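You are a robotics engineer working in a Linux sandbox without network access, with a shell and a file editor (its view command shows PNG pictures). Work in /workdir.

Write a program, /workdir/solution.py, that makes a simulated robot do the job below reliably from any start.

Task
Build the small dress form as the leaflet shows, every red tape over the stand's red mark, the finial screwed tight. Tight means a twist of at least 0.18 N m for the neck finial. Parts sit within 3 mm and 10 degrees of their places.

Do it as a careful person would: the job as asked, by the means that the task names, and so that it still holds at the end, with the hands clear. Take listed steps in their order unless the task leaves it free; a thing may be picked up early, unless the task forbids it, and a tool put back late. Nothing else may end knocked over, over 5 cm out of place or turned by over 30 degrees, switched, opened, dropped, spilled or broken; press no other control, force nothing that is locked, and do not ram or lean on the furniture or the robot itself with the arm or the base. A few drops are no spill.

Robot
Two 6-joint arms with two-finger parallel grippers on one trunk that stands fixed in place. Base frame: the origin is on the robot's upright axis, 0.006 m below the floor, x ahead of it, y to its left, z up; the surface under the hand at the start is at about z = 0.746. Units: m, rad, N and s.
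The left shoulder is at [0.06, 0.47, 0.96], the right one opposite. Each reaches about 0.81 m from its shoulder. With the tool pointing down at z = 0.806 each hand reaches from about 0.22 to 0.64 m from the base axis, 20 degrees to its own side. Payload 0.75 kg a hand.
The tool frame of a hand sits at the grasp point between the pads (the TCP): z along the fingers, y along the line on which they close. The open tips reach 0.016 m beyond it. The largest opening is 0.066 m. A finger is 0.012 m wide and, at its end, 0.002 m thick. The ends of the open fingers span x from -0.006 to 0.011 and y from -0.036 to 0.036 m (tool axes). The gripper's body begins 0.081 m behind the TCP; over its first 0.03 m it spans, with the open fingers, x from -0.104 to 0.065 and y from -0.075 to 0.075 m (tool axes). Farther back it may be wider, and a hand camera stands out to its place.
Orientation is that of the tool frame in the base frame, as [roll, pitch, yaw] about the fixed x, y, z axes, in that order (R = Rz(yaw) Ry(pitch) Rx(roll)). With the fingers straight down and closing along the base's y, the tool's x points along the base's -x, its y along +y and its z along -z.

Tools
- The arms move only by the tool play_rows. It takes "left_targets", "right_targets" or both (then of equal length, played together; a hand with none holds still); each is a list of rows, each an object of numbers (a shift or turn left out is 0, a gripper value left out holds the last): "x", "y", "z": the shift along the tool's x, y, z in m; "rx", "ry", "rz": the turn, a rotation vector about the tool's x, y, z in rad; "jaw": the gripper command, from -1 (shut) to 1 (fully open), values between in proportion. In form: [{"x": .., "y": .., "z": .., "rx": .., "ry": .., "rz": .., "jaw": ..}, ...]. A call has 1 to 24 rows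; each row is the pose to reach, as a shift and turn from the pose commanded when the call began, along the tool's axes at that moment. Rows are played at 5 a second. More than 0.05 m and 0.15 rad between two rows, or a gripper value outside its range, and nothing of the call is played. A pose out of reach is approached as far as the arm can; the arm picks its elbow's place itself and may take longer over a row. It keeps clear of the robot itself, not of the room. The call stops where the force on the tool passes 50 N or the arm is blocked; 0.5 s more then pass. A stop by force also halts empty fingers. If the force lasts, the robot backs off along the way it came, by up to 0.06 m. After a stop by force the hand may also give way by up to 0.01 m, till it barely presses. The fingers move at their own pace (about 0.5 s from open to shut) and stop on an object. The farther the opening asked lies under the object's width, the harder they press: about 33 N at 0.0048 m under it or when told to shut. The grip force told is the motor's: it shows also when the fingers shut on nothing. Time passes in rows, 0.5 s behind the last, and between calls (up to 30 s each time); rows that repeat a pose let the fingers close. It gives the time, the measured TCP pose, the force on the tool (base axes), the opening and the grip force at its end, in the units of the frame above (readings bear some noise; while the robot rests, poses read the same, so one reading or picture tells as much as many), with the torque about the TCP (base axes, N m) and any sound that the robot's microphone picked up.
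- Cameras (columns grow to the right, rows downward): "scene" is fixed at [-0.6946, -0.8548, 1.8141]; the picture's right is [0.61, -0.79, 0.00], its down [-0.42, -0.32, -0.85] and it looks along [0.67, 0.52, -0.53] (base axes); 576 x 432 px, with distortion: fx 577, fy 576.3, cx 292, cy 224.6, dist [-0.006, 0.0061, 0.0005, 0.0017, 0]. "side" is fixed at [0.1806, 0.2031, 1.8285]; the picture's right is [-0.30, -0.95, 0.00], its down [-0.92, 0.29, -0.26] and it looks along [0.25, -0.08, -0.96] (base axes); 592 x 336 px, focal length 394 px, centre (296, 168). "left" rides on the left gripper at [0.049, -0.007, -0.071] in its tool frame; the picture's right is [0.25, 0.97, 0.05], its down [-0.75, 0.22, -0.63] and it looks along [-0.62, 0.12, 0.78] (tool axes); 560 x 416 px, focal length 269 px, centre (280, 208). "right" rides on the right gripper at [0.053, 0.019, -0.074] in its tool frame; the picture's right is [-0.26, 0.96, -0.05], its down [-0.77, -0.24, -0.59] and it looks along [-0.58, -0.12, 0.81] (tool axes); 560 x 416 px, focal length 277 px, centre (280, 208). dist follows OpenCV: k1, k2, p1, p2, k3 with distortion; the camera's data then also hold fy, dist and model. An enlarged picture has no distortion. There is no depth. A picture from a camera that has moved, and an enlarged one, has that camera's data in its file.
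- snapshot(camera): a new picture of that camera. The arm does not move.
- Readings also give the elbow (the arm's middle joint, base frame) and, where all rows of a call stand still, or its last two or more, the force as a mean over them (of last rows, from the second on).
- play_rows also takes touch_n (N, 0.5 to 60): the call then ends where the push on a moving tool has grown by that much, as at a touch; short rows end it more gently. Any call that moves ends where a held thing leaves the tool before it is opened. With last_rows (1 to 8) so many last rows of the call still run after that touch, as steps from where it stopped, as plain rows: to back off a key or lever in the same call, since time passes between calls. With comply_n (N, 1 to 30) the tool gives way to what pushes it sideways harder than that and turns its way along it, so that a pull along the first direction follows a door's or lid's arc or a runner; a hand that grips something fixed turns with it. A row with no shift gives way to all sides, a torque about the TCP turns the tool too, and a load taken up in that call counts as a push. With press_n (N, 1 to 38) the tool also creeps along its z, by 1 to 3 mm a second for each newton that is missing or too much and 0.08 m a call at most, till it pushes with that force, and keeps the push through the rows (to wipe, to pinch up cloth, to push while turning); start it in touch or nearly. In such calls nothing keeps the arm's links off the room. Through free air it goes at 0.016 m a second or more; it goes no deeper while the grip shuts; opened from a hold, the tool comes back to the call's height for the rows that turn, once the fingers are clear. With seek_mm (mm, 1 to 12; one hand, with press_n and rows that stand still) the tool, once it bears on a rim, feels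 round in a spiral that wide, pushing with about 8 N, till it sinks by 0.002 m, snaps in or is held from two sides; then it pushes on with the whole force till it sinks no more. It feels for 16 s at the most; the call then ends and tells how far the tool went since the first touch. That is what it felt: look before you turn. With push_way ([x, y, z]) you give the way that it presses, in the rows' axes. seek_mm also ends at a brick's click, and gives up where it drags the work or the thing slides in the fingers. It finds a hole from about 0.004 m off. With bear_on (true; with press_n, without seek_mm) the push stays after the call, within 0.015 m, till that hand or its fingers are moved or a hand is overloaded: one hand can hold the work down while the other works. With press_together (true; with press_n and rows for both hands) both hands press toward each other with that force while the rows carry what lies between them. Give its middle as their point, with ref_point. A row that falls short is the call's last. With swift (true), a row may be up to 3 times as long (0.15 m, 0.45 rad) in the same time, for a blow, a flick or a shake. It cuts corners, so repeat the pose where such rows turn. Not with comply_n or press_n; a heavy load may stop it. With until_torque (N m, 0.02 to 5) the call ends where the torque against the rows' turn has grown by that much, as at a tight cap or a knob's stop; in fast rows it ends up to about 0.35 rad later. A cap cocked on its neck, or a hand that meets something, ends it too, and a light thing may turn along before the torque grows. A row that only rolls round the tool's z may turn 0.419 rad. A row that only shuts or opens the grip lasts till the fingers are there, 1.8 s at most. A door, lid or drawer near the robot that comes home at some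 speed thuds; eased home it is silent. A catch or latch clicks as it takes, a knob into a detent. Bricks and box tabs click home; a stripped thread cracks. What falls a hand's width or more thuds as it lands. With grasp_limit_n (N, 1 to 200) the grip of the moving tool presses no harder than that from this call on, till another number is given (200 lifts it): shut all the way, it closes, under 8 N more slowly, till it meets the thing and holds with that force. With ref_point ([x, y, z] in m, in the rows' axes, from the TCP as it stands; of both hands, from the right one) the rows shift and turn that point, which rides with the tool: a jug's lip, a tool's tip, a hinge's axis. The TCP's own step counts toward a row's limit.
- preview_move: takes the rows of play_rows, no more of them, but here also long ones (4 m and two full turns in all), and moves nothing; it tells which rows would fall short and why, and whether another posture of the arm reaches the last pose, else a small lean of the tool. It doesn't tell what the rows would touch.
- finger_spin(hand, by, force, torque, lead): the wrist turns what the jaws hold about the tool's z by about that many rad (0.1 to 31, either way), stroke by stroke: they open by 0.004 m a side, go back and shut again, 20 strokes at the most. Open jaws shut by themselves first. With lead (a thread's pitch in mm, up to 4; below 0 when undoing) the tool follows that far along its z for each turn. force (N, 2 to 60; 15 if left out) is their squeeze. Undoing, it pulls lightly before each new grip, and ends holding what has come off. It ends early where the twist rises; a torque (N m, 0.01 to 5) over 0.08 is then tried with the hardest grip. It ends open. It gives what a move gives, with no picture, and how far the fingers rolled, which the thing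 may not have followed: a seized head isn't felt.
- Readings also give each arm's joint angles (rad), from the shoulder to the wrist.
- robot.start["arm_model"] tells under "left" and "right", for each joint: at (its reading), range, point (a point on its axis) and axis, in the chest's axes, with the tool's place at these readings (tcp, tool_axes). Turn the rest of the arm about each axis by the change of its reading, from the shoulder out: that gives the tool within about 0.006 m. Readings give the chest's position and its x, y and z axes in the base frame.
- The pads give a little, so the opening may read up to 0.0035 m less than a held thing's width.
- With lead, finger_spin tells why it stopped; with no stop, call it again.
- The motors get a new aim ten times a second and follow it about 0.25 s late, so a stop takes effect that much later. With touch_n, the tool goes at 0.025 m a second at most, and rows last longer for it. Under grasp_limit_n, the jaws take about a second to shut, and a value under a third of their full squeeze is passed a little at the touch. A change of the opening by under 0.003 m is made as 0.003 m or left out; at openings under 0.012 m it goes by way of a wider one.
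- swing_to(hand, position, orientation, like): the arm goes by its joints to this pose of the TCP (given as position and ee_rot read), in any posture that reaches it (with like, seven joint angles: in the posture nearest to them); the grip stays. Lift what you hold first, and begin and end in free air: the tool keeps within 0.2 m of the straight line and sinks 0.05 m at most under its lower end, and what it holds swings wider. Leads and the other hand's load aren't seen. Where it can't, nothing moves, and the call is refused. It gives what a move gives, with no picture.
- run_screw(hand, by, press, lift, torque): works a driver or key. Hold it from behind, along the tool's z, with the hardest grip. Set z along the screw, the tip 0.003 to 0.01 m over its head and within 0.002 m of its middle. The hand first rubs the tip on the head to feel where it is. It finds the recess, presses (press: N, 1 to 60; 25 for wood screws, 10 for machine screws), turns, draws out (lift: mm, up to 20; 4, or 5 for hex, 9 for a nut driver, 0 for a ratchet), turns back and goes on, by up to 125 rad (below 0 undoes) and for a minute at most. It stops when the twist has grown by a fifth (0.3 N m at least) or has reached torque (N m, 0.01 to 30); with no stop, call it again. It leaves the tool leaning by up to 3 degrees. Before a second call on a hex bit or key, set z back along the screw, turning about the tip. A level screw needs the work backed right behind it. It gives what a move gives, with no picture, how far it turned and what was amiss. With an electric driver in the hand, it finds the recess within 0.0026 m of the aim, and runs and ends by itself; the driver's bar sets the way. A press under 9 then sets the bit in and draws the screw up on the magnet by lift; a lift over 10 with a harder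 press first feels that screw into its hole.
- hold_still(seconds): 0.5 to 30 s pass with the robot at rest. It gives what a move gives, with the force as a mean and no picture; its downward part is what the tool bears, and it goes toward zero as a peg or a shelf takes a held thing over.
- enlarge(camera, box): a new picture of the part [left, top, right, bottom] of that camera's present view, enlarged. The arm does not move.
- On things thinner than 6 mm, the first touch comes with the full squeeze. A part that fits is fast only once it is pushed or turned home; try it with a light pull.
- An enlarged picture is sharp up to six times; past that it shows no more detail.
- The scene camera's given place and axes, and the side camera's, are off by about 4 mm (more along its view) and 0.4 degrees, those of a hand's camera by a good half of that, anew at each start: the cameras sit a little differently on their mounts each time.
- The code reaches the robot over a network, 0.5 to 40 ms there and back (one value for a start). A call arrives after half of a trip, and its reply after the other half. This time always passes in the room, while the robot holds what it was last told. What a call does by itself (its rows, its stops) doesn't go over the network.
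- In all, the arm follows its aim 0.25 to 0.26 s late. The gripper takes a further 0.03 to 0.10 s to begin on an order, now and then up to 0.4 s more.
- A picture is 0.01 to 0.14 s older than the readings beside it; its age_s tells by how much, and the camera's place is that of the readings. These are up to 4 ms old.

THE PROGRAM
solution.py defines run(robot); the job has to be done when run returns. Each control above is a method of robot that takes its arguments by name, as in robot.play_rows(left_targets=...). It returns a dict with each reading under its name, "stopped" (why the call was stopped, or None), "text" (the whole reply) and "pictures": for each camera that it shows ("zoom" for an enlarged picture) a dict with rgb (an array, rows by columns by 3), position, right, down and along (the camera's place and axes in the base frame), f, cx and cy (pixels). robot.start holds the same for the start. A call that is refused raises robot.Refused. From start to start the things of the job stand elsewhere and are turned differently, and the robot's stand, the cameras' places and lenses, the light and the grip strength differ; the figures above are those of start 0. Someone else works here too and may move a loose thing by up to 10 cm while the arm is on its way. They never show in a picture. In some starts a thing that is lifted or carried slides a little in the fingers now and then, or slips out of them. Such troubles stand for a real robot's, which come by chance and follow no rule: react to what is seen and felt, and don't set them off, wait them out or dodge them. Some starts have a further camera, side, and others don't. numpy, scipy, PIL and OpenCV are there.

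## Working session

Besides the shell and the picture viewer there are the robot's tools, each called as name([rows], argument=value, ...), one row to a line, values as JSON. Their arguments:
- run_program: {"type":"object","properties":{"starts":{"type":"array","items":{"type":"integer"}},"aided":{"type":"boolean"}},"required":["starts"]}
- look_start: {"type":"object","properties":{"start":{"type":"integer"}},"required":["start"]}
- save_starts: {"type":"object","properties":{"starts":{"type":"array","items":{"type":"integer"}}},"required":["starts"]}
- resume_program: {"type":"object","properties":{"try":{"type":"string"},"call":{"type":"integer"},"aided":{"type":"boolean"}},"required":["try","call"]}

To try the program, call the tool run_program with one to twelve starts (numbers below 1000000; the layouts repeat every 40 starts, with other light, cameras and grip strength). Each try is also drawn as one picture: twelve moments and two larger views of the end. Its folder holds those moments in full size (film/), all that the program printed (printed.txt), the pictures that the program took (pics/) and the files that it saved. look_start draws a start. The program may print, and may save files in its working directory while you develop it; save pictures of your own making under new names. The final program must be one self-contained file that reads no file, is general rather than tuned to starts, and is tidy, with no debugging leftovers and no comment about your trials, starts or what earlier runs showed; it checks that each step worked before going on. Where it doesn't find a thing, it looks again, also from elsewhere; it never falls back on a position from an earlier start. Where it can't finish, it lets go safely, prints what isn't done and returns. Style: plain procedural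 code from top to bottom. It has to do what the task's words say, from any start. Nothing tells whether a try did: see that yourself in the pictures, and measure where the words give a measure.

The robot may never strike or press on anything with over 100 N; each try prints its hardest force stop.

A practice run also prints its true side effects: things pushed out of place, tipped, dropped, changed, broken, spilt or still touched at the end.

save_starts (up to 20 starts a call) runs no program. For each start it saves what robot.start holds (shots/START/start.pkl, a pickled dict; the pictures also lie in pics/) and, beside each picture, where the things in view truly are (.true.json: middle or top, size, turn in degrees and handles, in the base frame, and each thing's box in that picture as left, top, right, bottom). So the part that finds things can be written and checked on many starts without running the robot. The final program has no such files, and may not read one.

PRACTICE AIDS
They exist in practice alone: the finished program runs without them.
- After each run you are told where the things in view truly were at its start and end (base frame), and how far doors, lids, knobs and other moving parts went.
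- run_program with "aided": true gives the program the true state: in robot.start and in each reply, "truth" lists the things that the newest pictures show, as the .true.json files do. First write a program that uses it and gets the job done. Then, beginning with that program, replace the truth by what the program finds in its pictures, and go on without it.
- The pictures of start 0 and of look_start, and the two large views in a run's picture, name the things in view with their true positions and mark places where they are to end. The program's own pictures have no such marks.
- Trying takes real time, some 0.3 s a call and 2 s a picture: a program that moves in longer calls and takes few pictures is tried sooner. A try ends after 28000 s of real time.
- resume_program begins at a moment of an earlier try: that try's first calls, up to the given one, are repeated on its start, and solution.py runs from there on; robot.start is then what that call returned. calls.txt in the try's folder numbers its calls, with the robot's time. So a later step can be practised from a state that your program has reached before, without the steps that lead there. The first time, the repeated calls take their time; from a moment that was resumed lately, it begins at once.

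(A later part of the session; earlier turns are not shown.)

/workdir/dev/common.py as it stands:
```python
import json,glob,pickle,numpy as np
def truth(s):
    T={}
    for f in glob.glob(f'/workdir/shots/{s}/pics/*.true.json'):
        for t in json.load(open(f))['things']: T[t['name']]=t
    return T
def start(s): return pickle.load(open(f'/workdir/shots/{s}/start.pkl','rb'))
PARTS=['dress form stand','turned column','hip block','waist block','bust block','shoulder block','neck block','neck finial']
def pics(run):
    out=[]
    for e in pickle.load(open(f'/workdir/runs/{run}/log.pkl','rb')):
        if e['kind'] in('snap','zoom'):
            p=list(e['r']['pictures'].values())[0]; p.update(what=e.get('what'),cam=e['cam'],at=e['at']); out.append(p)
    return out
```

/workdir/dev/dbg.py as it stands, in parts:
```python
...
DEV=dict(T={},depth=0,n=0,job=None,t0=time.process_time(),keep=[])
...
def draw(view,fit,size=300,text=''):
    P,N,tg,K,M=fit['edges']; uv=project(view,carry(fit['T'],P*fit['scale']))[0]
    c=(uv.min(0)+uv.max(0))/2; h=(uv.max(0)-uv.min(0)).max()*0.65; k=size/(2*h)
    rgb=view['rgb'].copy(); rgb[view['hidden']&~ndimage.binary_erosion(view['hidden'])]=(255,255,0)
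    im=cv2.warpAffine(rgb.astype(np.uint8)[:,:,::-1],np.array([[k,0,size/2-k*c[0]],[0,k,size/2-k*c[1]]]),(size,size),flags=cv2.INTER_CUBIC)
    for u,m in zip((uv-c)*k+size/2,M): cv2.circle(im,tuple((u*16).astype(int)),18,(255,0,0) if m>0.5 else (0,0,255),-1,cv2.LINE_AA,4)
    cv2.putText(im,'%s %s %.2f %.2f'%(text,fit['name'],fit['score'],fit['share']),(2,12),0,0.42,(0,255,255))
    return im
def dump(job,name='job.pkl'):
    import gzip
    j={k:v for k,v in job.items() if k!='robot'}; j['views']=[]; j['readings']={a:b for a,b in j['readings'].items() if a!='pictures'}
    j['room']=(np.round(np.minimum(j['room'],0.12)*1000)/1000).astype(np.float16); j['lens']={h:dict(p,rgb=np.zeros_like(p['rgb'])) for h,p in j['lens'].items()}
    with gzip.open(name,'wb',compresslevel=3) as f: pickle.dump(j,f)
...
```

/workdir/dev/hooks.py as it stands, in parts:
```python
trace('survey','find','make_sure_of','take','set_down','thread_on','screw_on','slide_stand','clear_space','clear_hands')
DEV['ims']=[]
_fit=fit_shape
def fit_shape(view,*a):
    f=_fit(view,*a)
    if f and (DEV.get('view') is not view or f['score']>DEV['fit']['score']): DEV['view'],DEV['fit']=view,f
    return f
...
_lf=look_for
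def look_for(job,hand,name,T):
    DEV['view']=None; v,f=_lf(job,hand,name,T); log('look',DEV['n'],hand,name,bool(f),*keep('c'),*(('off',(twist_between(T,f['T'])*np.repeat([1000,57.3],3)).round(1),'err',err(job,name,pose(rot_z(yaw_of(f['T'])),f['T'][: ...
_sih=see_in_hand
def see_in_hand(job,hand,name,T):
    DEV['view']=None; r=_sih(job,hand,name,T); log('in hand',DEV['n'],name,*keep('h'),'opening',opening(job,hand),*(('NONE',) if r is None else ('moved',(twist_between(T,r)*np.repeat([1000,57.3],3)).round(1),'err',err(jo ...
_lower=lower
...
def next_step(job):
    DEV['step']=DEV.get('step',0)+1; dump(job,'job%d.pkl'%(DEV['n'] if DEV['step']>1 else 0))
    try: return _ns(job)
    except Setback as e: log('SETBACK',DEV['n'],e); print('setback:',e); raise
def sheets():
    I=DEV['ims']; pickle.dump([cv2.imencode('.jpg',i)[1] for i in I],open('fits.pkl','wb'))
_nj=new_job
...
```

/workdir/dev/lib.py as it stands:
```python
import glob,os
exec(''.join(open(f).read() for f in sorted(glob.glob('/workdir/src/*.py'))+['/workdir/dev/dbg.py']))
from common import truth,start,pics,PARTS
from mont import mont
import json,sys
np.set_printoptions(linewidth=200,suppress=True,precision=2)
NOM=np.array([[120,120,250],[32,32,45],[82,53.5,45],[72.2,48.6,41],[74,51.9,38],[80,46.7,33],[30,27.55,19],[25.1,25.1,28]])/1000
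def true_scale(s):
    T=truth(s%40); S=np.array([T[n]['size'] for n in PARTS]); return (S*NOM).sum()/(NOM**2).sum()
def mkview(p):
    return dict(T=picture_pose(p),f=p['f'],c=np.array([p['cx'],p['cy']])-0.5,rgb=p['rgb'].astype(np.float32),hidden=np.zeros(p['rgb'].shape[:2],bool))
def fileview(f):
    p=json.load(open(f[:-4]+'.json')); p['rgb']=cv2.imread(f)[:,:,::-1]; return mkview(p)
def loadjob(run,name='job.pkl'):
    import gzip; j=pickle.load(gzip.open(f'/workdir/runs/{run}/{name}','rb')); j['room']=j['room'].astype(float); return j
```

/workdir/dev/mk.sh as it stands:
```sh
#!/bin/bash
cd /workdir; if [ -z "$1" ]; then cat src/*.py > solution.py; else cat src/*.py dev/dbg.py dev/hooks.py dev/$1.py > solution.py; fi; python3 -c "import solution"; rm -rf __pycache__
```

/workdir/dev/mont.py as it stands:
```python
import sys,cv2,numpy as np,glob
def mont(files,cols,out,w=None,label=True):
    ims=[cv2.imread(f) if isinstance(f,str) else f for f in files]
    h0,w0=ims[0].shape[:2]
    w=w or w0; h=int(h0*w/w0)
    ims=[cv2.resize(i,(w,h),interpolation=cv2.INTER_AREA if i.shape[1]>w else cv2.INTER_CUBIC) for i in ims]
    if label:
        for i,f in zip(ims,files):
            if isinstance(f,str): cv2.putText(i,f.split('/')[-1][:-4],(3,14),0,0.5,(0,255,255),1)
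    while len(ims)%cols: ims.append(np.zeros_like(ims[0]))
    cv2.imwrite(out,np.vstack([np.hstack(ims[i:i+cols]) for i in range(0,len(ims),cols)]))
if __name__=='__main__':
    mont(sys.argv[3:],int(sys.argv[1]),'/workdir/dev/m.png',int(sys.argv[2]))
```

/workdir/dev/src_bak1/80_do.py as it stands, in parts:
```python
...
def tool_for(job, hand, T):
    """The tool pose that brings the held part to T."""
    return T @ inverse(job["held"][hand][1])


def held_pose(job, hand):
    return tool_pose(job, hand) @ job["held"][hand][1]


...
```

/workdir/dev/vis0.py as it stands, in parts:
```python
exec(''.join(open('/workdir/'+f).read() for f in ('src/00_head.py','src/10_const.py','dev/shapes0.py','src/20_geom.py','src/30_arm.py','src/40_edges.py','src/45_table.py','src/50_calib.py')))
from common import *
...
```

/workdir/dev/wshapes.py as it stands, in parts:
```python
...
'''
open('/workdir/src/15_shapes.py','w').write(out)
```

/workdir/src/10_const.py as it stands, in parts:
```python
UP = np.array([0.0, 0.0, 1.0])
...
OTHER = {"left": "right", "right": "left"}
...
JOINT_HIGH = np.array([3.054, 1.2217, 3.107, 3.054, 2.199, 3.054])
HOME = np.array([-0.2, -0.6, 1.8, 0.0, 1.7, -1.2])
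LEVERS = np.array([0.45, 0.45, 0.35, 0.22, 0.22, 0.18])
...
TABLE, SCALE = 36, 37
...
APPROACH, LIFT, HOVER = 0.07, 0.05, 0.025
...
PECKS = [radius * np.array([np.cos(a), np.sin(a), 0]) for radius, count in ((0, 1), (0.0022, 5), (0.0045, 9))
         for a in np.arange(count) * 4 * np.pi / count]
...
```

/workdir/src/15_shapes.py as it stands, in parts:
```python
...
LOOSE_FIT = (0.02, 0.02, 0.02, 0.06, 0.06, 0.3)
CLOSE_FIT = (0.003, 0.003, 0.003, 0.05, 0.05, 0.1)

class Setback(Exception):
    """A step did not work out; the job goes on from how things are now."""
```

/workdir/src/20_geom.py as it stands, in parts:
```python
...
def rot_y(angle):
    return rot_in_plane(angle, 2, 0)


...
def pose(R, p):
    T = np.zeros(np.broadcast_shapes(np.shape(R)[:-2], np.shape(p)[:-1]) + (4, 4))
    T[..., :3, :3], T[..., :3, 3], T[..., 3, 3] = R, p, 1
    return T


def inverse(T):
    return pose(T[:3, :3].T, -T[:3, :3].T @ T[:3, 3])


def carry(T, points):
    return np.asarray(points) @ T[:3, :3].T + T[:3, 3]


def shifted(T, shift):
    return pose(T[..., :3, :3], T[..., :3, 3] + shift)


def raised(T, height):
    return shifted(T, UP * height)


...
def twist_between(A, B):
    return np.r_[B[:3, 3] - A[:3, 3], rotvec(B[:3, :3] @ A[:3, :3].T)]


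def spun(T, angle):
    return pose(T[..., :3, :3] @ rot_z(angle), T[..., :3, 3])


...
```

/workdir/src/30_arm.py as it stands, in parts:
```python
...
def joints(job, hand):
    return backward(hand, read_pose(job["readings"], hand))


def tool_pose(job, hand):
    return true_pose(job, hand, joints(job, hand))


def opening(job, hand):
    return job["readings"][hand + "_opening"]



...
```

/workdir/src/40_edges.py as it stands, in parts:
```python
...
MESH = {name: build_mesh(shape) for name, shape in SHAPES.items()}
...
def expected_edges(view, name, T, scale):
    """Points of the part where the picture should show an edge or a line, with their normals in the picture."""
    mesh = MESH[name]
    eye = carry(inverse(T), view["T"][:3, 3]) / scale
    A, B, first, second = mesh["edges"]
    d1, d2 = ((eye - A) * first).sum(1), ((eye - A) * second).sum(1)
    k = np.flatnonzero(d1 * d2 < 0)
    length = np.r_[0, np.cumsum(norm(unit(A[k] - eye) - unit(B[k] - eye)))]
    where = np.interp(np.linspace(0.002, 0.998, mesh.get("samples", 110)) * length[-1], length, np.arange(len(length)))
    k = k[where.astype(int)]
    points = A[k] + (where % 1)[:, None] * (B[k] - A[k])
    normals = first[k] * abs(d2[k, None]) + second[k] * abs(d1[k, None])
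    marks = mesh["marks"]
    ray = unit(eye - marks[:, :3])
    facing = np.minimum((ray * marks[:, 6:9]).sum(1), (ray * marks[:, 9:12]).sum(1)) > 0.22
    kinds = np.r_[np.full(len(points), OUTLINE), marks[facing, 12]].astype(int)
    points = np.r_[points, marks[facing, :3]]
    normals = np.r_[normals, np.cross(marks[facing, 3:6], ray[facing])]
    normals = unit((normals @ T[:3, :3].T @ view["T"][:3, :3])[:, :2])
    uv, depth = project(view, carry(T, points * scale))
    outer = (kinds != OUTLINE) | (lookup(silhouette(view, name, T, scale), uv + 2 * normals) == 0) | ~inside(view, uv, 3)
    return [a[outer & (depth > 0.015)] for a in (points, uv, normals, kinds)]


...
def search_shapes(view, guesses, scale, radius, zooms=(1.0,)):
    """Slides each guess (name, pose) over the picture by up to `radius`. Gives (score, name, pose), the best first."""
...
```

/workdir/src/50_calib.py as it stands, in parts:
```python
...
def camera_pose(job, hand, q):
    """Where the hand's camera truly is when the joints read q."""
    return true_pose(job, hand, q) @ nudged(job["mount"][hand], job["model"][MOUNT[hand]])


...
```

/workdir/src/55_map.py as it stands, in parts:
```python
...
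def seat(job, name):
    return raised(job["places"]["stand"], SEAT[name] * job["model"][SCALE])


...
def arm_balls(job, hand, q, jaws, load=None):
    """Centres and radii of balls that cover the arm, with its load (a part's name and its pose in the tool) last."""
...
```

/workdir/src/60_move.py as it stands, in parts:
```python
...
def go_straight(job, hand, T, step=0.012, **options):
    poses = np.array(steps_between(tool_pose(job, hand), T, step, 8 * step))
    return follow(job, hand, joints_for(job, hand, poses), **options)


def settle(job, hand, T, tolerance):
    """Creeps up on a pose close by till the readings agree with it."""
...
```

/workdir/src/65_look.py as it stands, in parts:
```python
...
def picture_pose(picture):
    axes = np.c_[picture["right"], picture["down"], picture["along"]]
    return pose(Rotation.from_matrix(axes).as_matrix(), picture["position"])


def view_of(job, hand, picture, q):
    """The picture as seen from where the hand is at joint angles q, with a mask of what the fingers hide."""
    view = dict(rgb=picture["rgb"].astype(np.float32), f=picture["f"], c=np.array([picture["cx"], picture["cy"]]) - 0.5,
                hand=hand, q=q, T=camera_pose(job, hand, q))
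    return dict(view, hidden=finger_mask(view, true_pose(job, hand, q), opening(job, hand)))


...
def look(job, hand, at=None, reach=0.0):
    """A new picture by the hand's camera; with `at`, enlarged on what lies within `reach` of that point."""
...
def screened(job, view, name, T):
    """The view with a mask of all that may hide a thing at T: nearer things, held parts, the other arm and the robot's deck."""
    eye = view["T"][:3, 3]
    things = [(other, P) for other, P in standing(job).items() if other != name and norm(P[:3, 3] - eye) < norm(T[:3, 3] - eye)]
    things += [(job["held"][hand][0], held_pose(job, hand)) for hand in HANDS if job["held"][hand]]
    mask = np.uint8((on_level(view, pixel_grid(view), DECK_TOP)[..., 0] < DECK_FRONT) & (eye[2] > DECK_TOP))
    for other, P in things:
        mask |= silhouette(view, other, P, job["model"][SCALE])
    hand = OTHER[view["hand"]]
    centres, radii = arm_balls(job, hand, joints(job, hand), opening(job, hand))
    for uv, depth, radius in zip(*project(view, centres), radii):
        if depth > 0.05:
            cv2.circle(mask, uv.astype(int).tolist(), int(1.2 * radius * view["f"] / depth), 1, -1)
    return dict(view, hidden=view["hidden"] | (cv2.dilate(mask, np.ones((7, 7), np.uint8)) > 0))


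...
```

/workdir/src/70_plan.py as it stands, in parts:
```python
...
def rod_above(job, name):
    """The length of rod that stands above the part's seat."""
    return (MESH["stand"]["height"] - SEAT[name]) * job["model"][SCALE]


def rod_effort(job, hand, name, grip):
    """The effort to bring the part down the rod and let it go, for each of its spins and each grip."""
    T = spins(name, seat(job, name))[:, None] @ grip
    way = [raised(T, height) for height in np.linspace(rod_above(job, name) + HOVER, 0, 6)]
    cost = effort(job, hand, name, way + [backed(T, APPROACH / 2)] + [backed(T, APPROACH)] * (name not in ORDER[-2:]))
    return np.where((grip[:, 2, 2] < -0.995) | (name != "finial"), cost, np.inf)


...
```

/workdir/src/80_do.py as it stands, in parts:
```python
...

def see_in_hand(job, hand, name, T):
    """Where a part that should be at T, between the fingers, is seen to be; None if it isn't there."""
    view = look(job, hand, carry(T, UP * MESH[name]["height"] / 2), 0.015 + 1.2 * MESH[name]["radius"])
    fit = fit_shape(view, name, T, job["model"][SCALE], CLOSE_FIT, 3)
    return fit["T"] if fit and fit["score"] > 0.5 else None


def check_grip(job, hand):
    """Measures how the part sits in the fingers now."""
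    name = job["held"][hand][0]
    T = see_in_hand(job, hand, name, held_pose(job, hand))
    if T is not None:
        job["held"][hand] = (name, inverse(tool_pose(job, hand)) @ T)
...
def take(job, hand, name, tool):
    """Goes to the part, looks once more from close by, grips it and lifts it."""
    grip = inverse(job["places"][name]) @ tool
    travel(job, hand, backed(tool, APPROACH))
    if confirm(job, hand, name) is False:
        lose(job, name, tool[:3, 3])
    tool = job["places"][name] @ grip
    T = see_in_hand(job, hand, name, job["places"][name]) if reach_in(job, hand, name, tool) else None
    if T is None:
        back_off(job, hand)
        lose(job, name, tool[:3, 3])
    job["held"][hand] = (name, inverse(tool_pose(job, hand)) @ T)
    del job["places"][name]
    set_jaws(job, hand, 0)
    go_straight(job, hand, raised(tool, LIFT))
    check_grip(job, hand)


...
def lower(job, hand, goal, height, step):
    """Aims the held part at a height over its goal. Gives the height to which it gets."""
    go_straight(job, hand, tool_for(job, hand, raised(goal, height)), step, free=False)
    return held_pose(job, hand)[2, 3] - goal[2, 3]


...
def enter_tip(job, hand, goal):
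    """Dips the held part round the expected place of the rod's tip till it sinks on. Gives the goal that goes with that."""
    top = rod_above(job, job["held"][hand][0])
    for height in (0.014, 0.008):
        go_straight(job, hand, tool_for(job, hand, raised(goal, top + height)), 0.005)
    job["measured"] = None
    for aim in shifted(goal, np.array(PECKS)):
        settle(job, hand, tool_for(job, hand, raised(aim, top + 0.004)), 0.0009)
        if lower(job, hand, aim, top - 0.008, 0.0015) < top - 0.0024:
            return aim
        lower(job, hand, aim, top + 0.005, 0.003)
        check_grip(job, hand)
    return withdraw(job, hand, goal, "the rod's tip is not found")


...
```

```bash
cd /workdir && cp -r src dev/src_bak2 && python3 - <<'EOF'
import re
def sub(f,a,b):
    s=open(f).read(); assert s.count(a)==1,(f,a,s.count(a)); open(f,'w').write(s.replace(a,b))
sub('src/10_const.py','HOME = np.array([-0.2, -0.6, 1.8, 0.0, 1.7, -1.2])','HOME = np.array([-0.2, -0.6, 1.8, 0.2, 1.8, -1.8])')
sub('src/65_look.py','''    hand = OTHER[view["hand"]]
    centres, radii = arm_balls(job, hand, joints(job, hand), opening(job, hand))
''','''    hand = OTHER[view["hand"]]
    centres, radii = arm_balls(job, hand, joints(job, hand), opening(job, hand))
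    if name in job["mounted"]:
        seam = MESH[name]["V"][0] * job["model"][SCALE]
        rod = np.arange(MESH[name]["height"] * job["model"][SCALE], rod_above(job, name), 0.003)[:, None] * UP
        centres, radii = np.r_[centres, carry(T, np.r_[seam, rod])], np.r_[radii, [0.0005] * len(seam), [0.005] * len(rod)]
''')
sub('src/65_look.py','"""The view with a mask of all that may hide a thing at T: nearer things, held parts, the other arm and the robot\'s deck."""','"""The view with a mask of all that may hide a thing at T: nearer things, held parts, the robot, and the rod through it."""')
sub('src/80_do.py','''def see_in_hand(job, hand, name, T):
    """Where a part that should be at T, between the fingers, is seen to be; None if it isn't there."""
    view = look(job, hand, carry(T, UP * MESH[name]["height"] / 2), 0.015 + 1.2 * MESH[name]["radius"])
    fit = fit_shape(view, name, T, job["model"][SCALE], CLOSE_FIT, 3)
    return fit["T"] if fit and fit["score"] > 0.5 else None


def check_grip(job, hand):
    """Measures how the part sits in the fingers now."""
    name = job["held"][hand][0]
    T = see_in_hand(job, hand, name, held_pose(job, hand))
''','''def see_in_hand(job, hand, name, T, spin=0.1):
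    """Where a part that should be at T, between the fingers, is seen to be; None if it isn't there. spin: how far it may have turned."""
    view = look(job, hand, carry(T, UP * MESH[name]["height"] / 2), 0.015 + 1.2 * MESH[name]["radius"])
    scale, spread, tool = job["model"][SCALE], CLOSE_FIT + (spin,), tool_pose(job, hand)
    fit = fit_shape(view, name, T, scale, spread, 3) or dict(score=0)
    if fit["score"] < 0.88:
        swings = tool @ pose(rot_y(np.linspace(-0.48, 0.48, 13)), np.zeros(3)) @ inverse(tool)
        guesses = [(name, swing @ P) for swing in swings for P in spun(T, np.unique(np.round([-spin, 0, spin], 1)) * 1.5)]
        starts = search_shapes(view, guesses, scale, 0.01, np.exp(np.arange(-3, 4) * 0.04))[:4]
        others = filter(None, [fit_shape(view, name, P, scale, spread, 2) for _, _, P in starts])
        fit = max([fit, *others], key=lambda other: other["score"] + 0.07 * (other is fit))
    return fit["T"] if fit["score"] > 0.5 else None


def check_grip(job, hand, spin=0.003):
    """Measures how the part sits in the fingers now."""
    name = job["held"][hand][0]
    T = see_in_hand(job, hand, name, held_pose(job, hand), spin)
''')
sub('src/80_do.py','''    go_straight(job, hand, raised(tool, LIFT))
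    check_grip(job, hand)
''','''    go_straight(job, hand, raised(tool, LIFT))
    check_grip(job, hand, 0.1)
''')
sub('src/15_shapes.py','CLOSE_FIT = (0.003, 0.003, 0.003, 0.05, 0.05, 0.1)','CLOSE_FIT = (0.003, 0.003, 0.003, 0.05, 0.05)')
sub('dev/hooks.py','''def see_in_hand(job,hand,name,T):
    DEV['view']=None; r=_sih(job,hand,name,T);''','''def see_in_hand(job,hand,name,T,*a):
    DEV['view']=None; rec(job,'see_in_hand',hand,name,T,*a); r=_sih(job,hand,name,T,*a);''')
sub('dev/hooks.py','''    DEV['view']=None; v,f=_lf(job,hand,name,T);''','''    DEV['view']=None; rec(job,'look_for',hand,name,T); v,f=_lf(job,hand,name,T);''')
sub('dev/hooks.py','''DEV['ims']=[]
''','''DEV['ims']=[]; DEV['rec']={}
import copy
def rec(job,*a): DEV['rec'][DEV['n']+1]=copy.deepcopy((a,dict({k:job[k] for k in('model','places','mounted','held','lost')},readings={k:v for k,v in job['readings'].items() if k not in('pictures','truth')})))
''')
sub('dev/hooks.py',"open('fits.pkl','wb'))","open('fits.pkl','wb')); pickle.dump(DEV['rec'],open('rec.pkl','wb'))")
EOF
cat > dev/sub.py <<'EOF'
def sub(f,a,b):
    f='/workdir/'+f; s=open(f).read(); assert s.count(a)==1,(f,a,s.count(a)); open(f,'w').write(s.replace(a,b))
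EOF
grep -n "in hand\|look\|^ >" runs/025_start3/log.txt | cut -c1-170; ls runs/025_start3/*.pkl runs/025_start5/*.pkl runs/025_start27/*.pkl | xargs -n1 basename | tr '\n' ' '; grep -h "waist False" runs/025_start{5,27}/log.txt
```

```text
1: > clear_hands call 2 t 3 cpu 0
2: > survey call 7 t 18 cpu 0
3: > make_sure_of waist call 150 t 110 cpu 26
4:  look 153 left waist True 0.89 1.0 off [-0.7  0.  -0.2  0.   0.1  0.1] err [-3.2  3.5 -1.6  1.   0. ]
5:  look 156 left waist True 0.93 1.0 off [ 0.7  0.   0.3  0.1 -0.1 -0.2] err [-2.3  3.6 -0.9  0.9  0. ]
6: > take left column call 156 t 126 cpu 27
7:  look 159 left column True 0.82 1.0 off [-1.8  1.2  0.1  1.5  1.  -5.9] err [-3.4  5.4 -1.3 -0.   0. ]
8:  in hand 164 column 0.99 0.84 opening 0.0521 moved [ 0.4 -1.4  0.2  0.1  0.2 -1.4] err [-2.3  3.3 -0.2 -0.   0. ]
9:  in hand 167 column 0.89 0.52 opening 0.0305 moved [ 0.8  0.2  0.3 -0.2 -0.  -0.3] err [-1.3  2.7 -0.  -0.   0. ]
10: > set_down left call 167 t 143 cpu 28
11:  in hand 170 column 0.56 0.44 opening 0.0263 moved [ 0.5  1.4 -4.3  1.  -0.4 -0.5] err [ 0.9  1.2 -1.5 -0.  10. ]
12:  look 177 left column True 0.82 1.0 off [-2.1  4.6  0.1 -1.2  1.1  0.6] err [ 0.3  3.6 -0.3 -0.   0. ]
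13: look 180 left stand True 0.95 0.93 off [-0.1  0.4  1.3 -0.1  0.1  0.1] err [0.6 3.1 0.2 0.5 0. ]
14: look 182 left stand True 0.91 1.0 off [-0.1 -0.2 -1.5 -0.1  0.1  0. ] err [ 0.5  2.9 -1.4  0.6  0. ]
15: > take left column call 182 t 174 cpu 30
16:  look 186 left column True 0.96 1.0 off [ 1.   0.9  0.7 -0.   0.  -2.7] err [ 1.2  4.6  0.4 -0.   0. ]
17:  in hand 190 column 0.95 1.0 opening 0.0521 moved [-0.4 -0.4 -0.3  0.   0.2 -1. ] err [ 0.6  4.2 -0.4 -0.   0. ]
18:  in hand 193 column 0.99 0.47 opening 0.028 moved [-0.5  0.5 -0.1  0.4 -0.1 -0.1] err [ 0.4  4.2  0.2 -0.   0. ]
19: > thread_on left call 193 t 195 cpu 30
20:  look 195 right stand False plain False
21:  in hand 196 column 0.94 0.48 opening 0.028 moved [ 0.2 -0.2 -0.1  0.1 -0.4  0.2] err [ 0.7  3.6  0.  -0.   0. ]
30:  look 213 left column True 0.87 1.0 off [ 0.3 -0.2  0.5 -0.  -0.  -0.6] err [ 0.9  3.7  0.9 -0.   0. ]
31: > take left hip call 213 t 226 cpu 32
32:  look 216 left hip True 0.98 1.0 off [ 0.3 -0.9  1.4 -0.1 -0.2 -0.1] err [-1.2  2.1  0.   0.6  0. ]
33:  in hand 219 hip 0.98 0.79 opening 0.0661 moved [-0.4  0.1 -0.3 -0.1  0.2  0.2] err [-1.8  2.3 -0.5  0.8  0. ]
34:  in hand 222 hip 0.98 0.71 opening 0.0538 moved [ 0.7 -0.4  0.5  0.  -0.  -0.1] err [-1.8  3.3  0.5  1.   0. ]
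35: > set_down left call 222 t 241 cpu 32
36:  in hand 225 hip 0.94 0.71 opening 0.0538 moved [-0.   0.1 -0.8  2.4  1.2 -0.1] err [ 0.3  5.3 -0.3  1.2  3. ]
37:  look 232 left hip True 0.87 1.0 off [-0.1 -0.5 -0.3 -0.9  0.5  0.2] err [ 0.5  4.8 -0.5  0.7  0. ]
38: look 235 left stand True 0.96 0.52 off [ 0.4  0.3 -0.3  0.   0.2 -0.5] err [ 1.   3.3 -0.2  0.1  0. ]
39: look 238 left stand True 0.9 0.94 off [-1.1 -0.1 -0.4 -0.   0.   0.4] err [-0.1  3.1 -0.4  0.5  0. ]
40: > take left hip call 238 t 276 cpu 34
41:  look 242 left hip True 0.7 1.0 off [ 0.3  0.2  0.2 -0.1  0.  -0.4] err [ 0.8  5.  -0.1  0.3  0. ]
42:  in hand 245 hip 0.86 0.82 opening 0.0658 moved [0.2 0.2 0.1 0.2 0.1 0.5] err [ 1.   5.2 -0.1  0.8  0. ]
43:  in hand 248 hip 0.92 0.66 opening 0.054 moved [-0.7  0.   0.1 -0.   0.1  0.2] err [0.4 5.3 0.3 1.  0. ]
44: > thread_on left call 248 t 295 cpu 34
45:  look 251 right stand False plain False
46:  in hand 252 hip 0.69 0.66 opening 0.054 moved [ 0.1 -0.2 -0.4  0.2 -0.1 -0.3] err [ 1.   3.3 -0.3  1.3  0. ]
54:  look 268 left hip True 0.84 1.0 off [-0.5 -0.1  0.3 -0.2  0.1 -0.2] err [0.9 3.8 0.8 0.3 0. ]
55: > take left waist call 268 t 327 cpu 35
56:  look 270 left waist True 0.94 1.0 off [-0.4 -0.4  0.7 -0.1 -0.1  0.2] err [-3.4  3.  -0.3  1.1  0. ]
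57:  in hand 273 waist 0.97 0.9 opening 0.0661 moved [-0.3  0.  -0.4  0.1 -0.1  0.1] err [-3.7  3.  -0.6  1.2  0. ]
58:  in hand 276 waist 0.97 0.73 opening 0.0437 moved [ 0.5 -0.5  0.7 -0.   0.2 -0.3] err [-3.4  3.8 -0.3  1.1  1. ]
59: > set_down left call 276 t 340 cpu 36
60:  in hand 279 waist 0.98 0.7 opening 0.0426 moved [-0.1 -0.4 -1.3  1.5 -3.5  0.7] err [0.  3.8 0.2 0.7 4. ]
61:  look 286 left waist True 0.97 1.0 off [ 2.  -1.3 -0.  -0.2 -0.3 -0.2] err [ 0.2  3.7 -0.3  0.7  0. ]
62: look 289 left stand True 0.97 0.88 off [-0.3 -0.5 -1.1  0.2 -0.  -0.1] err [ 0.3  2.7 -1.1  0.4  0. ]
63: look 293 left stand True 0.86 0.51 off [ 0.2  0.3 -0.2 -0.   0.1 -0.1] err [ 0.5  3.1 -0.2  0.4  0. ]
64: > take left waist call 293 t 381 cpu 38
65:  look 297 left waist True 0.93 0.95 off [-0.4  0.5 -0.3 -0.1  0.   0.1] err [-0.2  4.2 -0.6  0.8  0. ]
66:  in hand 301 waist 0.86 0.91 opening 0.0658 moved [ 0.  -0.1  0.3 -0.4 -0.1  0.2] err [-0.   4.1 -0.1  0.9  0. ]
67:  in hand 304 waist 0.94 0.63 opening 0.0412 moved [-0.7 -0.5 -0.  -0.2 -0.2 -1. ] err [0.3 3.8 0.7 0.2 0. ]
68: > thread_on left call 304 t 403 cpu 38
69:  look 307 right stand False plain False
70:  in hand 308 waist 0.87 0.63 opening 0.0412 moved [ 0.1  0.1 -0.5  0.1 -0.1  0.2] err [ 0.2  2.7  0.1 -0.   0. ]
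77:  look 323 left waist False 0.57 1.0 plain True
78:  look 326 left waist False 0.55 1.0 plain True
79:  look 329 left waist False 0.56 1.0 plain True
80:  look 332 left waist False 0.54 1.0 plain True
82: > find waist call 332 t 454 cpu 39
83: > clear_hands call 422 t 646 cpu 44
fits.pkl job.pkl job0.pkl job185.pkl job238.pkl job249.pkl job271.pkl job296.pkl job316.pkl job338.pkl job366.pkl fits.pkl job.pkl job0.pkl job156.pkl job167.pkl job177.pkl job193.pkl job213.pkl job222.pkl job232.pkl job248.pkl job268.pkl job276.pkl job286.pkl job304.pkl job332.pkl fits.pkl job.pkl job0.pkl job187.pkl job199.pkl job219.pkl job228.pkl job237.pkl job256.pkl job278.pkl job293.pkl job302.pkl job323.pkl job350.pkl   look 342 right waist False 0.54 0.81 plain True
  look 345 right waist False 0.5 1.0 plain True
  look 347 right waist False 0.49 1.0 plain True
  look 350 right waist False 0.48 1.0 plain True
  look 358 right waist False 0.63 0.96 plain True
  look 361 right waist False 0.61 1.0 plain True
  look 364 right waist False 0.47 1.0 plain True
  look 366 right waist False 0.5 1.0 plain True
```

```bash
cd /workdir/dev && cat > replay.py <<'EOF'
import lib
from lib import *
LAST={}
_fit=lib.fit_shape
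def _f(view,*a):
    f=_fit(view,*a)
    if f and (LAST.get('view') is not view or f['score']>LAST['fit']['score']): LAST['view'],LAST['fit']=view,f
    return f
lib.fit_shape=_f
class Pic:
    def __init__(s,run,n):
        f=glob.glob(f'/workdir/runs/{run}/pics/{n:03d}_*.png')[0]; p=json.load(open(f[:-4]+'.json')); p['rgb']=cv2.imread(f)[:,:,::-1]; s.p=p
    def enlarge(s,**k): return dict(pictures=dict(zoom=s.p))
    def snapshot(s,camera): return dict(pictures={camera:s.p})
def setup(job,run,n,hand):
    job['robot']=Pic(run,n); T=picture_pose(job['robot'].p)@inverse(job['mount'][hand])
    job['readings']=dict(job['readings'],**{hand+'_position':T[:3,3],hand+'_ee_rot':Rotation.from_matrix(T[:3,:3]).as_euler('xyz')}); LAST.clear()
_C={}
def again(run,n):
    if run not in _C: _C[run]=loadjob(run),pickle.load(open(f'/workdir/runs/{run}/rec.pkl','rb'))
    job,R=_C[run]; a,j=R[n]; job=dict(job,**j); job['robot']=Pic(run,n); LAST.clear()
    return job,a,getattr(lib,a[0])(job,*a[1:])
def sheet(I,n=5):
    n=min(len(I),n); I=I+[I[0]*0]*(-len(I)%n); cv2.imwrite('/workdir/dev/m.png',np.vstack([np.hstack(I[i:i+n]) for i in range(0,len(I),n)]))
if __name__=='__main__':
    I=[]
    for a in sys.argv[1:]:
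        run,calls=a.split(':')
        for c in calls.split(','):
            again(run,int(c)); I.append(draw(LAST['view'],LAST['fit'],320,c) if LAST else cv2.resize(Pic(run,int(c)).p['rgb'][:,:,::-1],(320,320)))
    sheet(I,4)
EOF
cat > x1.py <<'EOF'
from replay import *
I=[]
for run,pk,hand,calls in [('025_start0',322,'left',[313,316,319,322]),('025_start3',332,'left',[323,326,329]),('025_start5',350,'right',[342,345,347,350]),('025_start27',366,'right',[358,361,364])]:
    job=loadjob(run,'job%d.pkl'%pk); job['mounted'].append('waist')
    for n in calls:
        setup(job,run,n,hand); T=seat(job,'waist'); v,f=look_for(job,hand,'waist',T); f=LAST['fit']; print(run,n,f['score'].round(2),f['share'].round(2),twist_between(T,f['T'])*np.repeat([1000,57.3],3)); I.append(draw(v,f,280,str(n)))
run='025_start3'; job=loadjob(run,'job167.pkl'); setup(job,run,170,'left'); T=held_pose(job,'left'); t=time.time(); r=see_in_hand(job,'left','column',T,0.003); print(time.time()-t,twist_between(T,r)*np.repeat([1000,57.3],3)); I.append(draw(LAST['view'],LAST['fit'],280))
sheet(I)
EOF
python3 x1.py
```

```text
Traceback (most recent call last):
  File "/workdir/dev/x1.py", line 6, in <module>
    setup(job,run,n,hand); T=seat(job,'waist'); v,f=look_for(job,hand,'waist',T); f=LAST['fit']; print(run,n,f['score'].round(2),f['share'].round(2),twist_between(T,f['T'])*np.repeat([1000,57.3],3)); I.append(draw(v,f,280,str(n)))
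    ~~~~~^^^^^^^^^^^^^^^^
  File "/workdir/dev/replay.py", line 16, in setup
    job['robot']=Pic(run,n); T=picture_pose(job['robot'].p)@inverse(job['mount'][hand])
                 ~~~^^^^^^^
  File "/workdir/dev/replay.py", line 12, in __init__
    f=glob.glob(f'/workdir/runs/{run}/pics/{n:03d}_*.png')[0]; p=json.load(open(f[:-4]+'.json')); p['rgb']=cv2.imread(f)[:,:,::-1]; s.p=p
      ~~~~~~~~~~~~~~~~~~~~~~~~~~~~~~~~~~~~~~~~~~~~~~~~~~~~^^^
IndexError: list index out of range
```

View /workdir/dev/m.png

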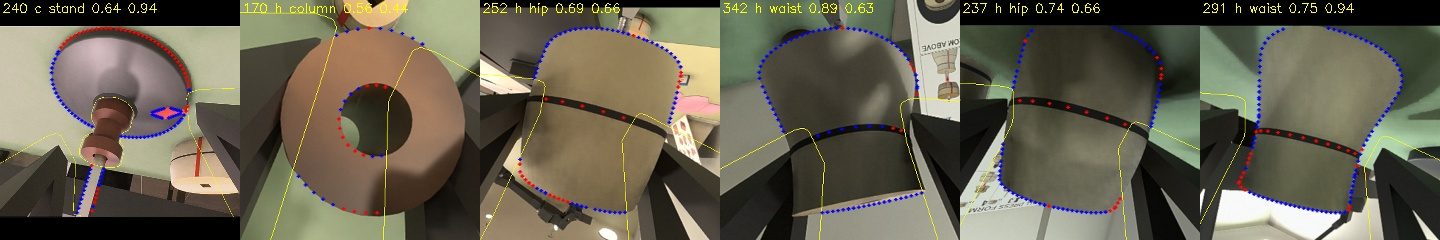

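```bash
cd /workdir && ls runs/025_start0/pics | grep png | tr '\n' ' ' | cut -c1-3000; sed -n '310,316p' runs/025_start0/calls.txt | cut -c1-200
```

```text
000_left.png 000_right.png 000_scene.png 000_side.png 013_left.png 014_zoom.png 015_zoom.png 016_zoom.png 017_zoom.png 018_zoom.png 019_zoom.png 020_zoom.png 022_left.png 023_zoom.png 024_zoom.png 025_zoom.png 026_zoom.png 028_zoom.png 029_zoom.png 030_zoom.png 031_zoom.png 034_left.png 035_zoom.png 036_zoom.png 037_zoom.png 038_zoom.png 039_zoom.png 040_zoom.png 041_zoom.png 042_zoom.png 043_zoom.png 044_zoom.png 045_zoom.png 048_left.png 049_zoom.png 050_zoom.png 051_zoom.png 052_zoom.png 053_zoom.png 054_zoom.png 055_zoom.png 056_zoom.png 057_zoom.png 060_left.png 061_zoom.png 062_zoom.png 063_zoom.png 064_zoom.png 065_zoom.png 066_zoom.png 067_zoom.png 068_zoom.png 069_zoom.png 070_zoom.png 071_zoom.png 074_left.png 075_zoom.png 076_zoom.png 077_zoom.png 078_zoom.png 079_zoom.png 080_zoom.png 081_zoom.png 082_zoom.png 083_zoom.png 084_zoom.png 091_right.png 092_zoom.png 093_zoom.png 094_zoom.png 095_zoom.png 096_zoom.png 098_zoom.png 099_zoom.png 100_zoom.png 102_right.png 103_zoom.png 104_zoom.png 105_zoom.png 106_zoom.png 107_zoom.png 110_right.png 111_zoom.png 112_zoom.png 113_zoom.png 114_zoom.png 115_zoom.png 116_zoom.png 117_zoom.png 118_zoom.png 119_zoom.png 120_zoom.png 123_right.png 124_zoom.png 125_zoom.png 126_zoom.png 127_zoom.png 128_zoom.png 129_zoom.png 130_zoom.png 131_zoom.png 132_zoom.png 133_zoom.png 134_zoom.png 135_zoom.png 136_zoom.png 137_zoom.png 140_right.png 141_zoom.png 142_zoom.png 143_zoom.png 144_zoom.png 145_zoom.png 146_zoom.png 147_zoom.png 148_zoom.png 149_zoom.png 150_zoom.png 153_right.png 154_zoom.png 155_zoom.png 156_zoom.png 157_zoom.png 158_zoom.png 159_zoom.png 160_zoom.png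 168_zoom.png 171_left.png 172_zoom.png 173_zoom.png 174_zoom.png 175_zoom.png 183_zoom.png 191_zoom.png 193_zoom.png 197_zoom.png 216_zoom.png 218_zoom.png 223_zoom.png 228_zoom.png 232_zoom.png 235_zoom.png 236_zoom.png 240_side.png 241_side.png 255_zoom.png 257_zoom.png 261_zoom.png 264_zoom.png 269_zoom.png 272_zoom.png 275_zoom.png 276_zoom.png 281_side.png 282_side.png 294_zoom.png 297_zoom.png 302_zoom.png 305_zoom.png 307_zoom.png 314_zoom.png 318_zoom.png 320_zoom.png 323_zoom.png 328_zoom.png 331_zoom.png 334_zoom.png 335_zoom.png 339_side.png 340_side.png 351_zoom.png 354_zoom.png 358_zoom.png 361_zoom.png 363_left.png 364_zoom.png 365_zoom.png 372_right.png 373_zoom.png 374_zoom.png 380_left.png 381_zoom.png 382_zoom.png 384_left.png 385_zoom.png 386_zoom.png 388_left.png 389_zoom.png 390_zoom.png 393_left.png 394_zoom.png 395_zoom.png 396_zoom.png 398_left.png 399_zoom.png 400_zoom.png 401_zoom.png 402_zoom.png 409_right.png 410_zoom.png 411_zoom.png 412_zoom.png 414_right.png 415_zoom.png 416_zoom.png 417_zoom.png 423_left.png 424_zoom.png 425_zoom.png 429_right.png 435_left.png 436_zoom.png 437_zoom.png 443_right.png 444_zoom.png 445_zoom.png 448_right.png 449_zoom.png 452_right.png 453_zoom.png 459_left.png 460_zoom.png 
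310 405.8 s play_rows
311 407.8 s play_rows
312 408.5 s play_rows
313 408.5 s enlarge
314 411.7 s play_rows
315 414.6 s play_rows
316 414.6 s enlarge
```

```bash
cd /workdir/dev && python3 - <<'EOF'
from sub import sub
sub('dev/replay.py',"f=glob.glob(f'/workdir/runs/{run}/pics/{n:03d}_*.png')[0];","L=[int(l.split()[0]) for l in open(f'/workdir/runs/{run}/calls.txt') if 'enlarge' in l or 'snapshot' in l]; F=sorted((int(os.path.basename(f).split('_')[0]),f) for f in glob.glob(f'/workdir/runs/{run}/pics/*.png')); f=s.file=F[-len(L):][L.index(n)][1];")
EOF
python3 x1.py
```

```text
025_start0 313 0.91 0.54 [-0.12 -0.48 -0.02  0.08 -0.12 -3.35]
025_start0 316 0.88 0.46 [-0.38 -0.35 -0.08 -0.24  0.2  -2.38]
025_start0 319 0.92 0.45 [-0.2   0.23  0.55  0.15 -0.08 -2.54]
025_start0 322 0.86 0.55 [ 0.91 -0.4   0.32 -0.29 -0.14 -3.31]
025_start3 323 0.82 0.52 [-0.01 -0.4   0.49 -0.12  0.05  0.19]
025_start3 326 0.89 0.46 [ 0.34 -0.48  0.38 -0.05  0.09  0.44]
025_start3 329 0.93 0.49 [ 0.13 -0.35  0.03  0.14  0.19  0.51]
025_start5 342 0.54 0.55 [ 1.46  0.42 -0.32 -0.09 -0.47  0.73]
025_start5 345 0.98 0.33 [ 0.48  0.32 -0.2   0.21 -0.04  0.45]
025_start5 347 0.78 0.52 [ 0.62  0.43  0.12  0.07  0.07 -0.31]
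025_start5 350 0.76 0.51 [0.65 0.62 0.61 0.17 0.11 0.11]
025_start27 358 0.8 0.61 [ 1.47  1.44 -0.09  0.09 -0.07 -2.78]
025_start27 361 0.87 0.6 [ 1.66  1.15  0.06  0.23  0.15 -3.04]
025_start27 364 0.62 0.65 [ 1.97  1.97  0.38 -0.3   0.   -2.84]
0.08871650695800781 [ 1.17  6.52 -2.58  7.58 -1.29 -0.  ]
```

View /workdir/dev/m.png

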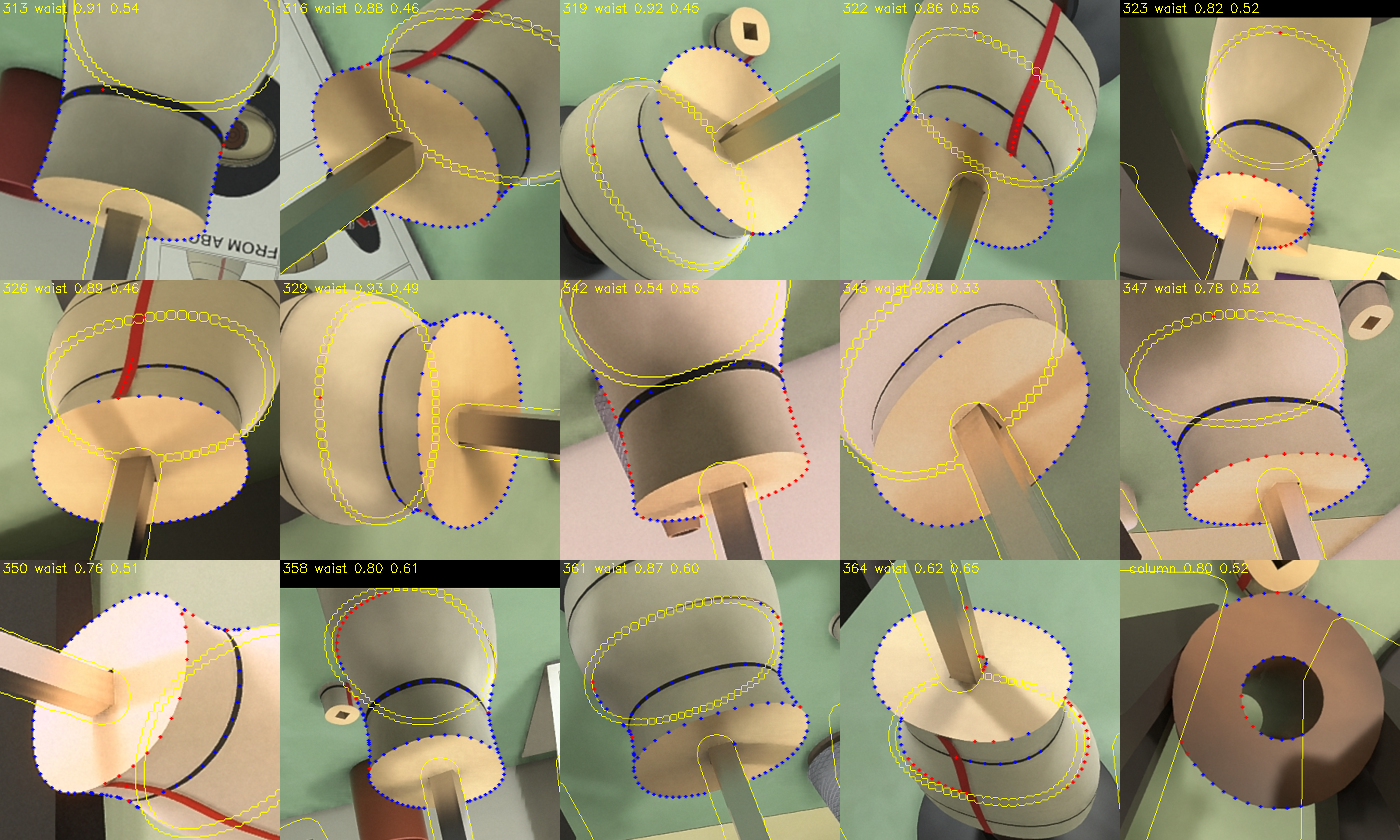

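```bash
cd /workdir/dev && python3 - <<'EOF'
from sub import sub
sub('src/65_look.py','''        seam = MESH[name]["V"][0] * job["model"][SCALE]
''','')
sub('src/65_look.py','''np.r_[centres, carry(T, np.r_[seam, rod])], np.r_[radii, [0.0005] * len(seam), [0.005] * len(rod)]''','''np.r_[centres, carry(T, rod)], np.r_[radii, np.full(len(rod), 0.0055)]''')
sub('src/65_look.py','''    return dict(view, hidden=view["hidden"] | (cv2.dilate(mask, np.ones((7, 7), np.uint8)) > 0))''','''    return dict(view, hidden=view["hidden"] | (cv2.dilate(mask, np.ones((7, 7), np.uint8)) > 0), stacked=name in job["mounted"])''')
sub('src/65_look.py','''                hand=hand, q=q, T=camera_pose(job, hand, q))''','''                hand=hand, q=q, T=camera_pose(job, hand, q), stacked=False)''')
sub('src/40_edges.py','''    return [a[outer & (depth > 0.015)] for a in (points, uv, normals, kinds)]''','''    seam = view["stacked"] & (points[:, 2] < 0.001)
    return [a[outer & ~seam & (depth > 0.015)] for a in (points, uv, normals, kinds)]''')
sub('dev/lib.py',"hidden=np.zeros(p['rgb'].shape[:2],bool))","hidden=np.zeros(p['rgb'].shape[:2],bool),stacked=False)")
sub('src/80_do.py','''        others = filter(None, [fit_shape(view, name, P, scale, spread, 2) for _, _, P in starts])''','''        others = filter(None, [fit_shape(view, name, P, scale, np.multiply(spread, 2), 2) for _, _, P in starts])''')
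sub('src/80_do.py','''    for height in (0.014, 0.008):
        go_straight(job, hand, tool_for(job, hand, raised(goal, top + height)), 0.005)
    job["measured"] = None
    for aim in shifted(goal, np.array(PECKS)):
        settle(''','''    for height in (0.014, 0.008):
        go_straight(job, hand, tool_for(job, hand, raised(goal, top + height)), 0.005)
    job["measured"] = None
    for aim in shifted(goal, np.array(PECKS)):
        check_grip(job, hand)
        settle(''')
sub('src/80_do.py','''        lower(job, hand, aim, top + 0.005, 0.003)
        check_grip(job, hand)
''','''        lower(job, hand, aim, top + 0.005, 0.003)
''')
sub('src/80_do.py','''    check_grip(job, hand)
    neck = look_for''','''    check_grip(job, hand)
    if np.isinf(rod_effort(job, hand, name, inverse(job["held"][hand][1])[None])[cost.argmin(), 0]):
        raise Setback(f"the {name} has slid too far in the fingers")
    neck = look_for''')
EOF
python3 x1.py; cd ..; dev/mk.sh t10
```

```text
025_start0 313 0.88 0.9 [-0.1  -0.44 -0.08 -0.03 -0.46 -3.19]
025_start0 316 0.87 0.72 [-0.34 -0.23 -0.1  -0.08  0.17 -2.44]
025_start0 319 0.95 0.66 [-0.17  0.16  0.55  0.04 -0.12 -2.49]
025_start0 322 0.92 0.74 [ 0.88 -0.3   0.29 -0.18 -0.08 -3.11]
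025_start3 323 0.84 0.73 [-0.02 -0.42  0.49 -0.12  0.06  0.22]
025_start3 326 0.91 0.68 [ 0.28 -0.38  0.32  0.07  0.12  0.33]
025_start3 329 0.93 0.71 [ 0.16 -0.38  0.01  0.1   0.16  0.43]
025_start5 342 0.6 0.89 [ 1.31  0.48 -0.28  0.04 -0.49  0.35]
025_start5 345 0.98 0.55 [ 0.5   0.2  -0.18 -0.02 -0.07  0.44]
025_start5 347 0.79 0.73 [ 0.64  0.42  0.11  0.06  0.06 -0.29]
025_start5 350 0.78 0.74 [0.6  0.66 0.58 0.2  0.13 0.18]
025_start27 358 0.91 0.73 [ 1.5   1.43 -0.1   0.09 -0.07 -2.76]
025_start27 361 0.91 0.74 [ 1.67  1.16  0.05  0.26  0.13 -2.98]
025_start27 364 0.82 0.67 [ 1.84  2.29  0.27  0.16  0.19 -2.86]
0.09083032608032227 [ 1.65  7.59 -2.19  9.02 -1.9   0.01]
```

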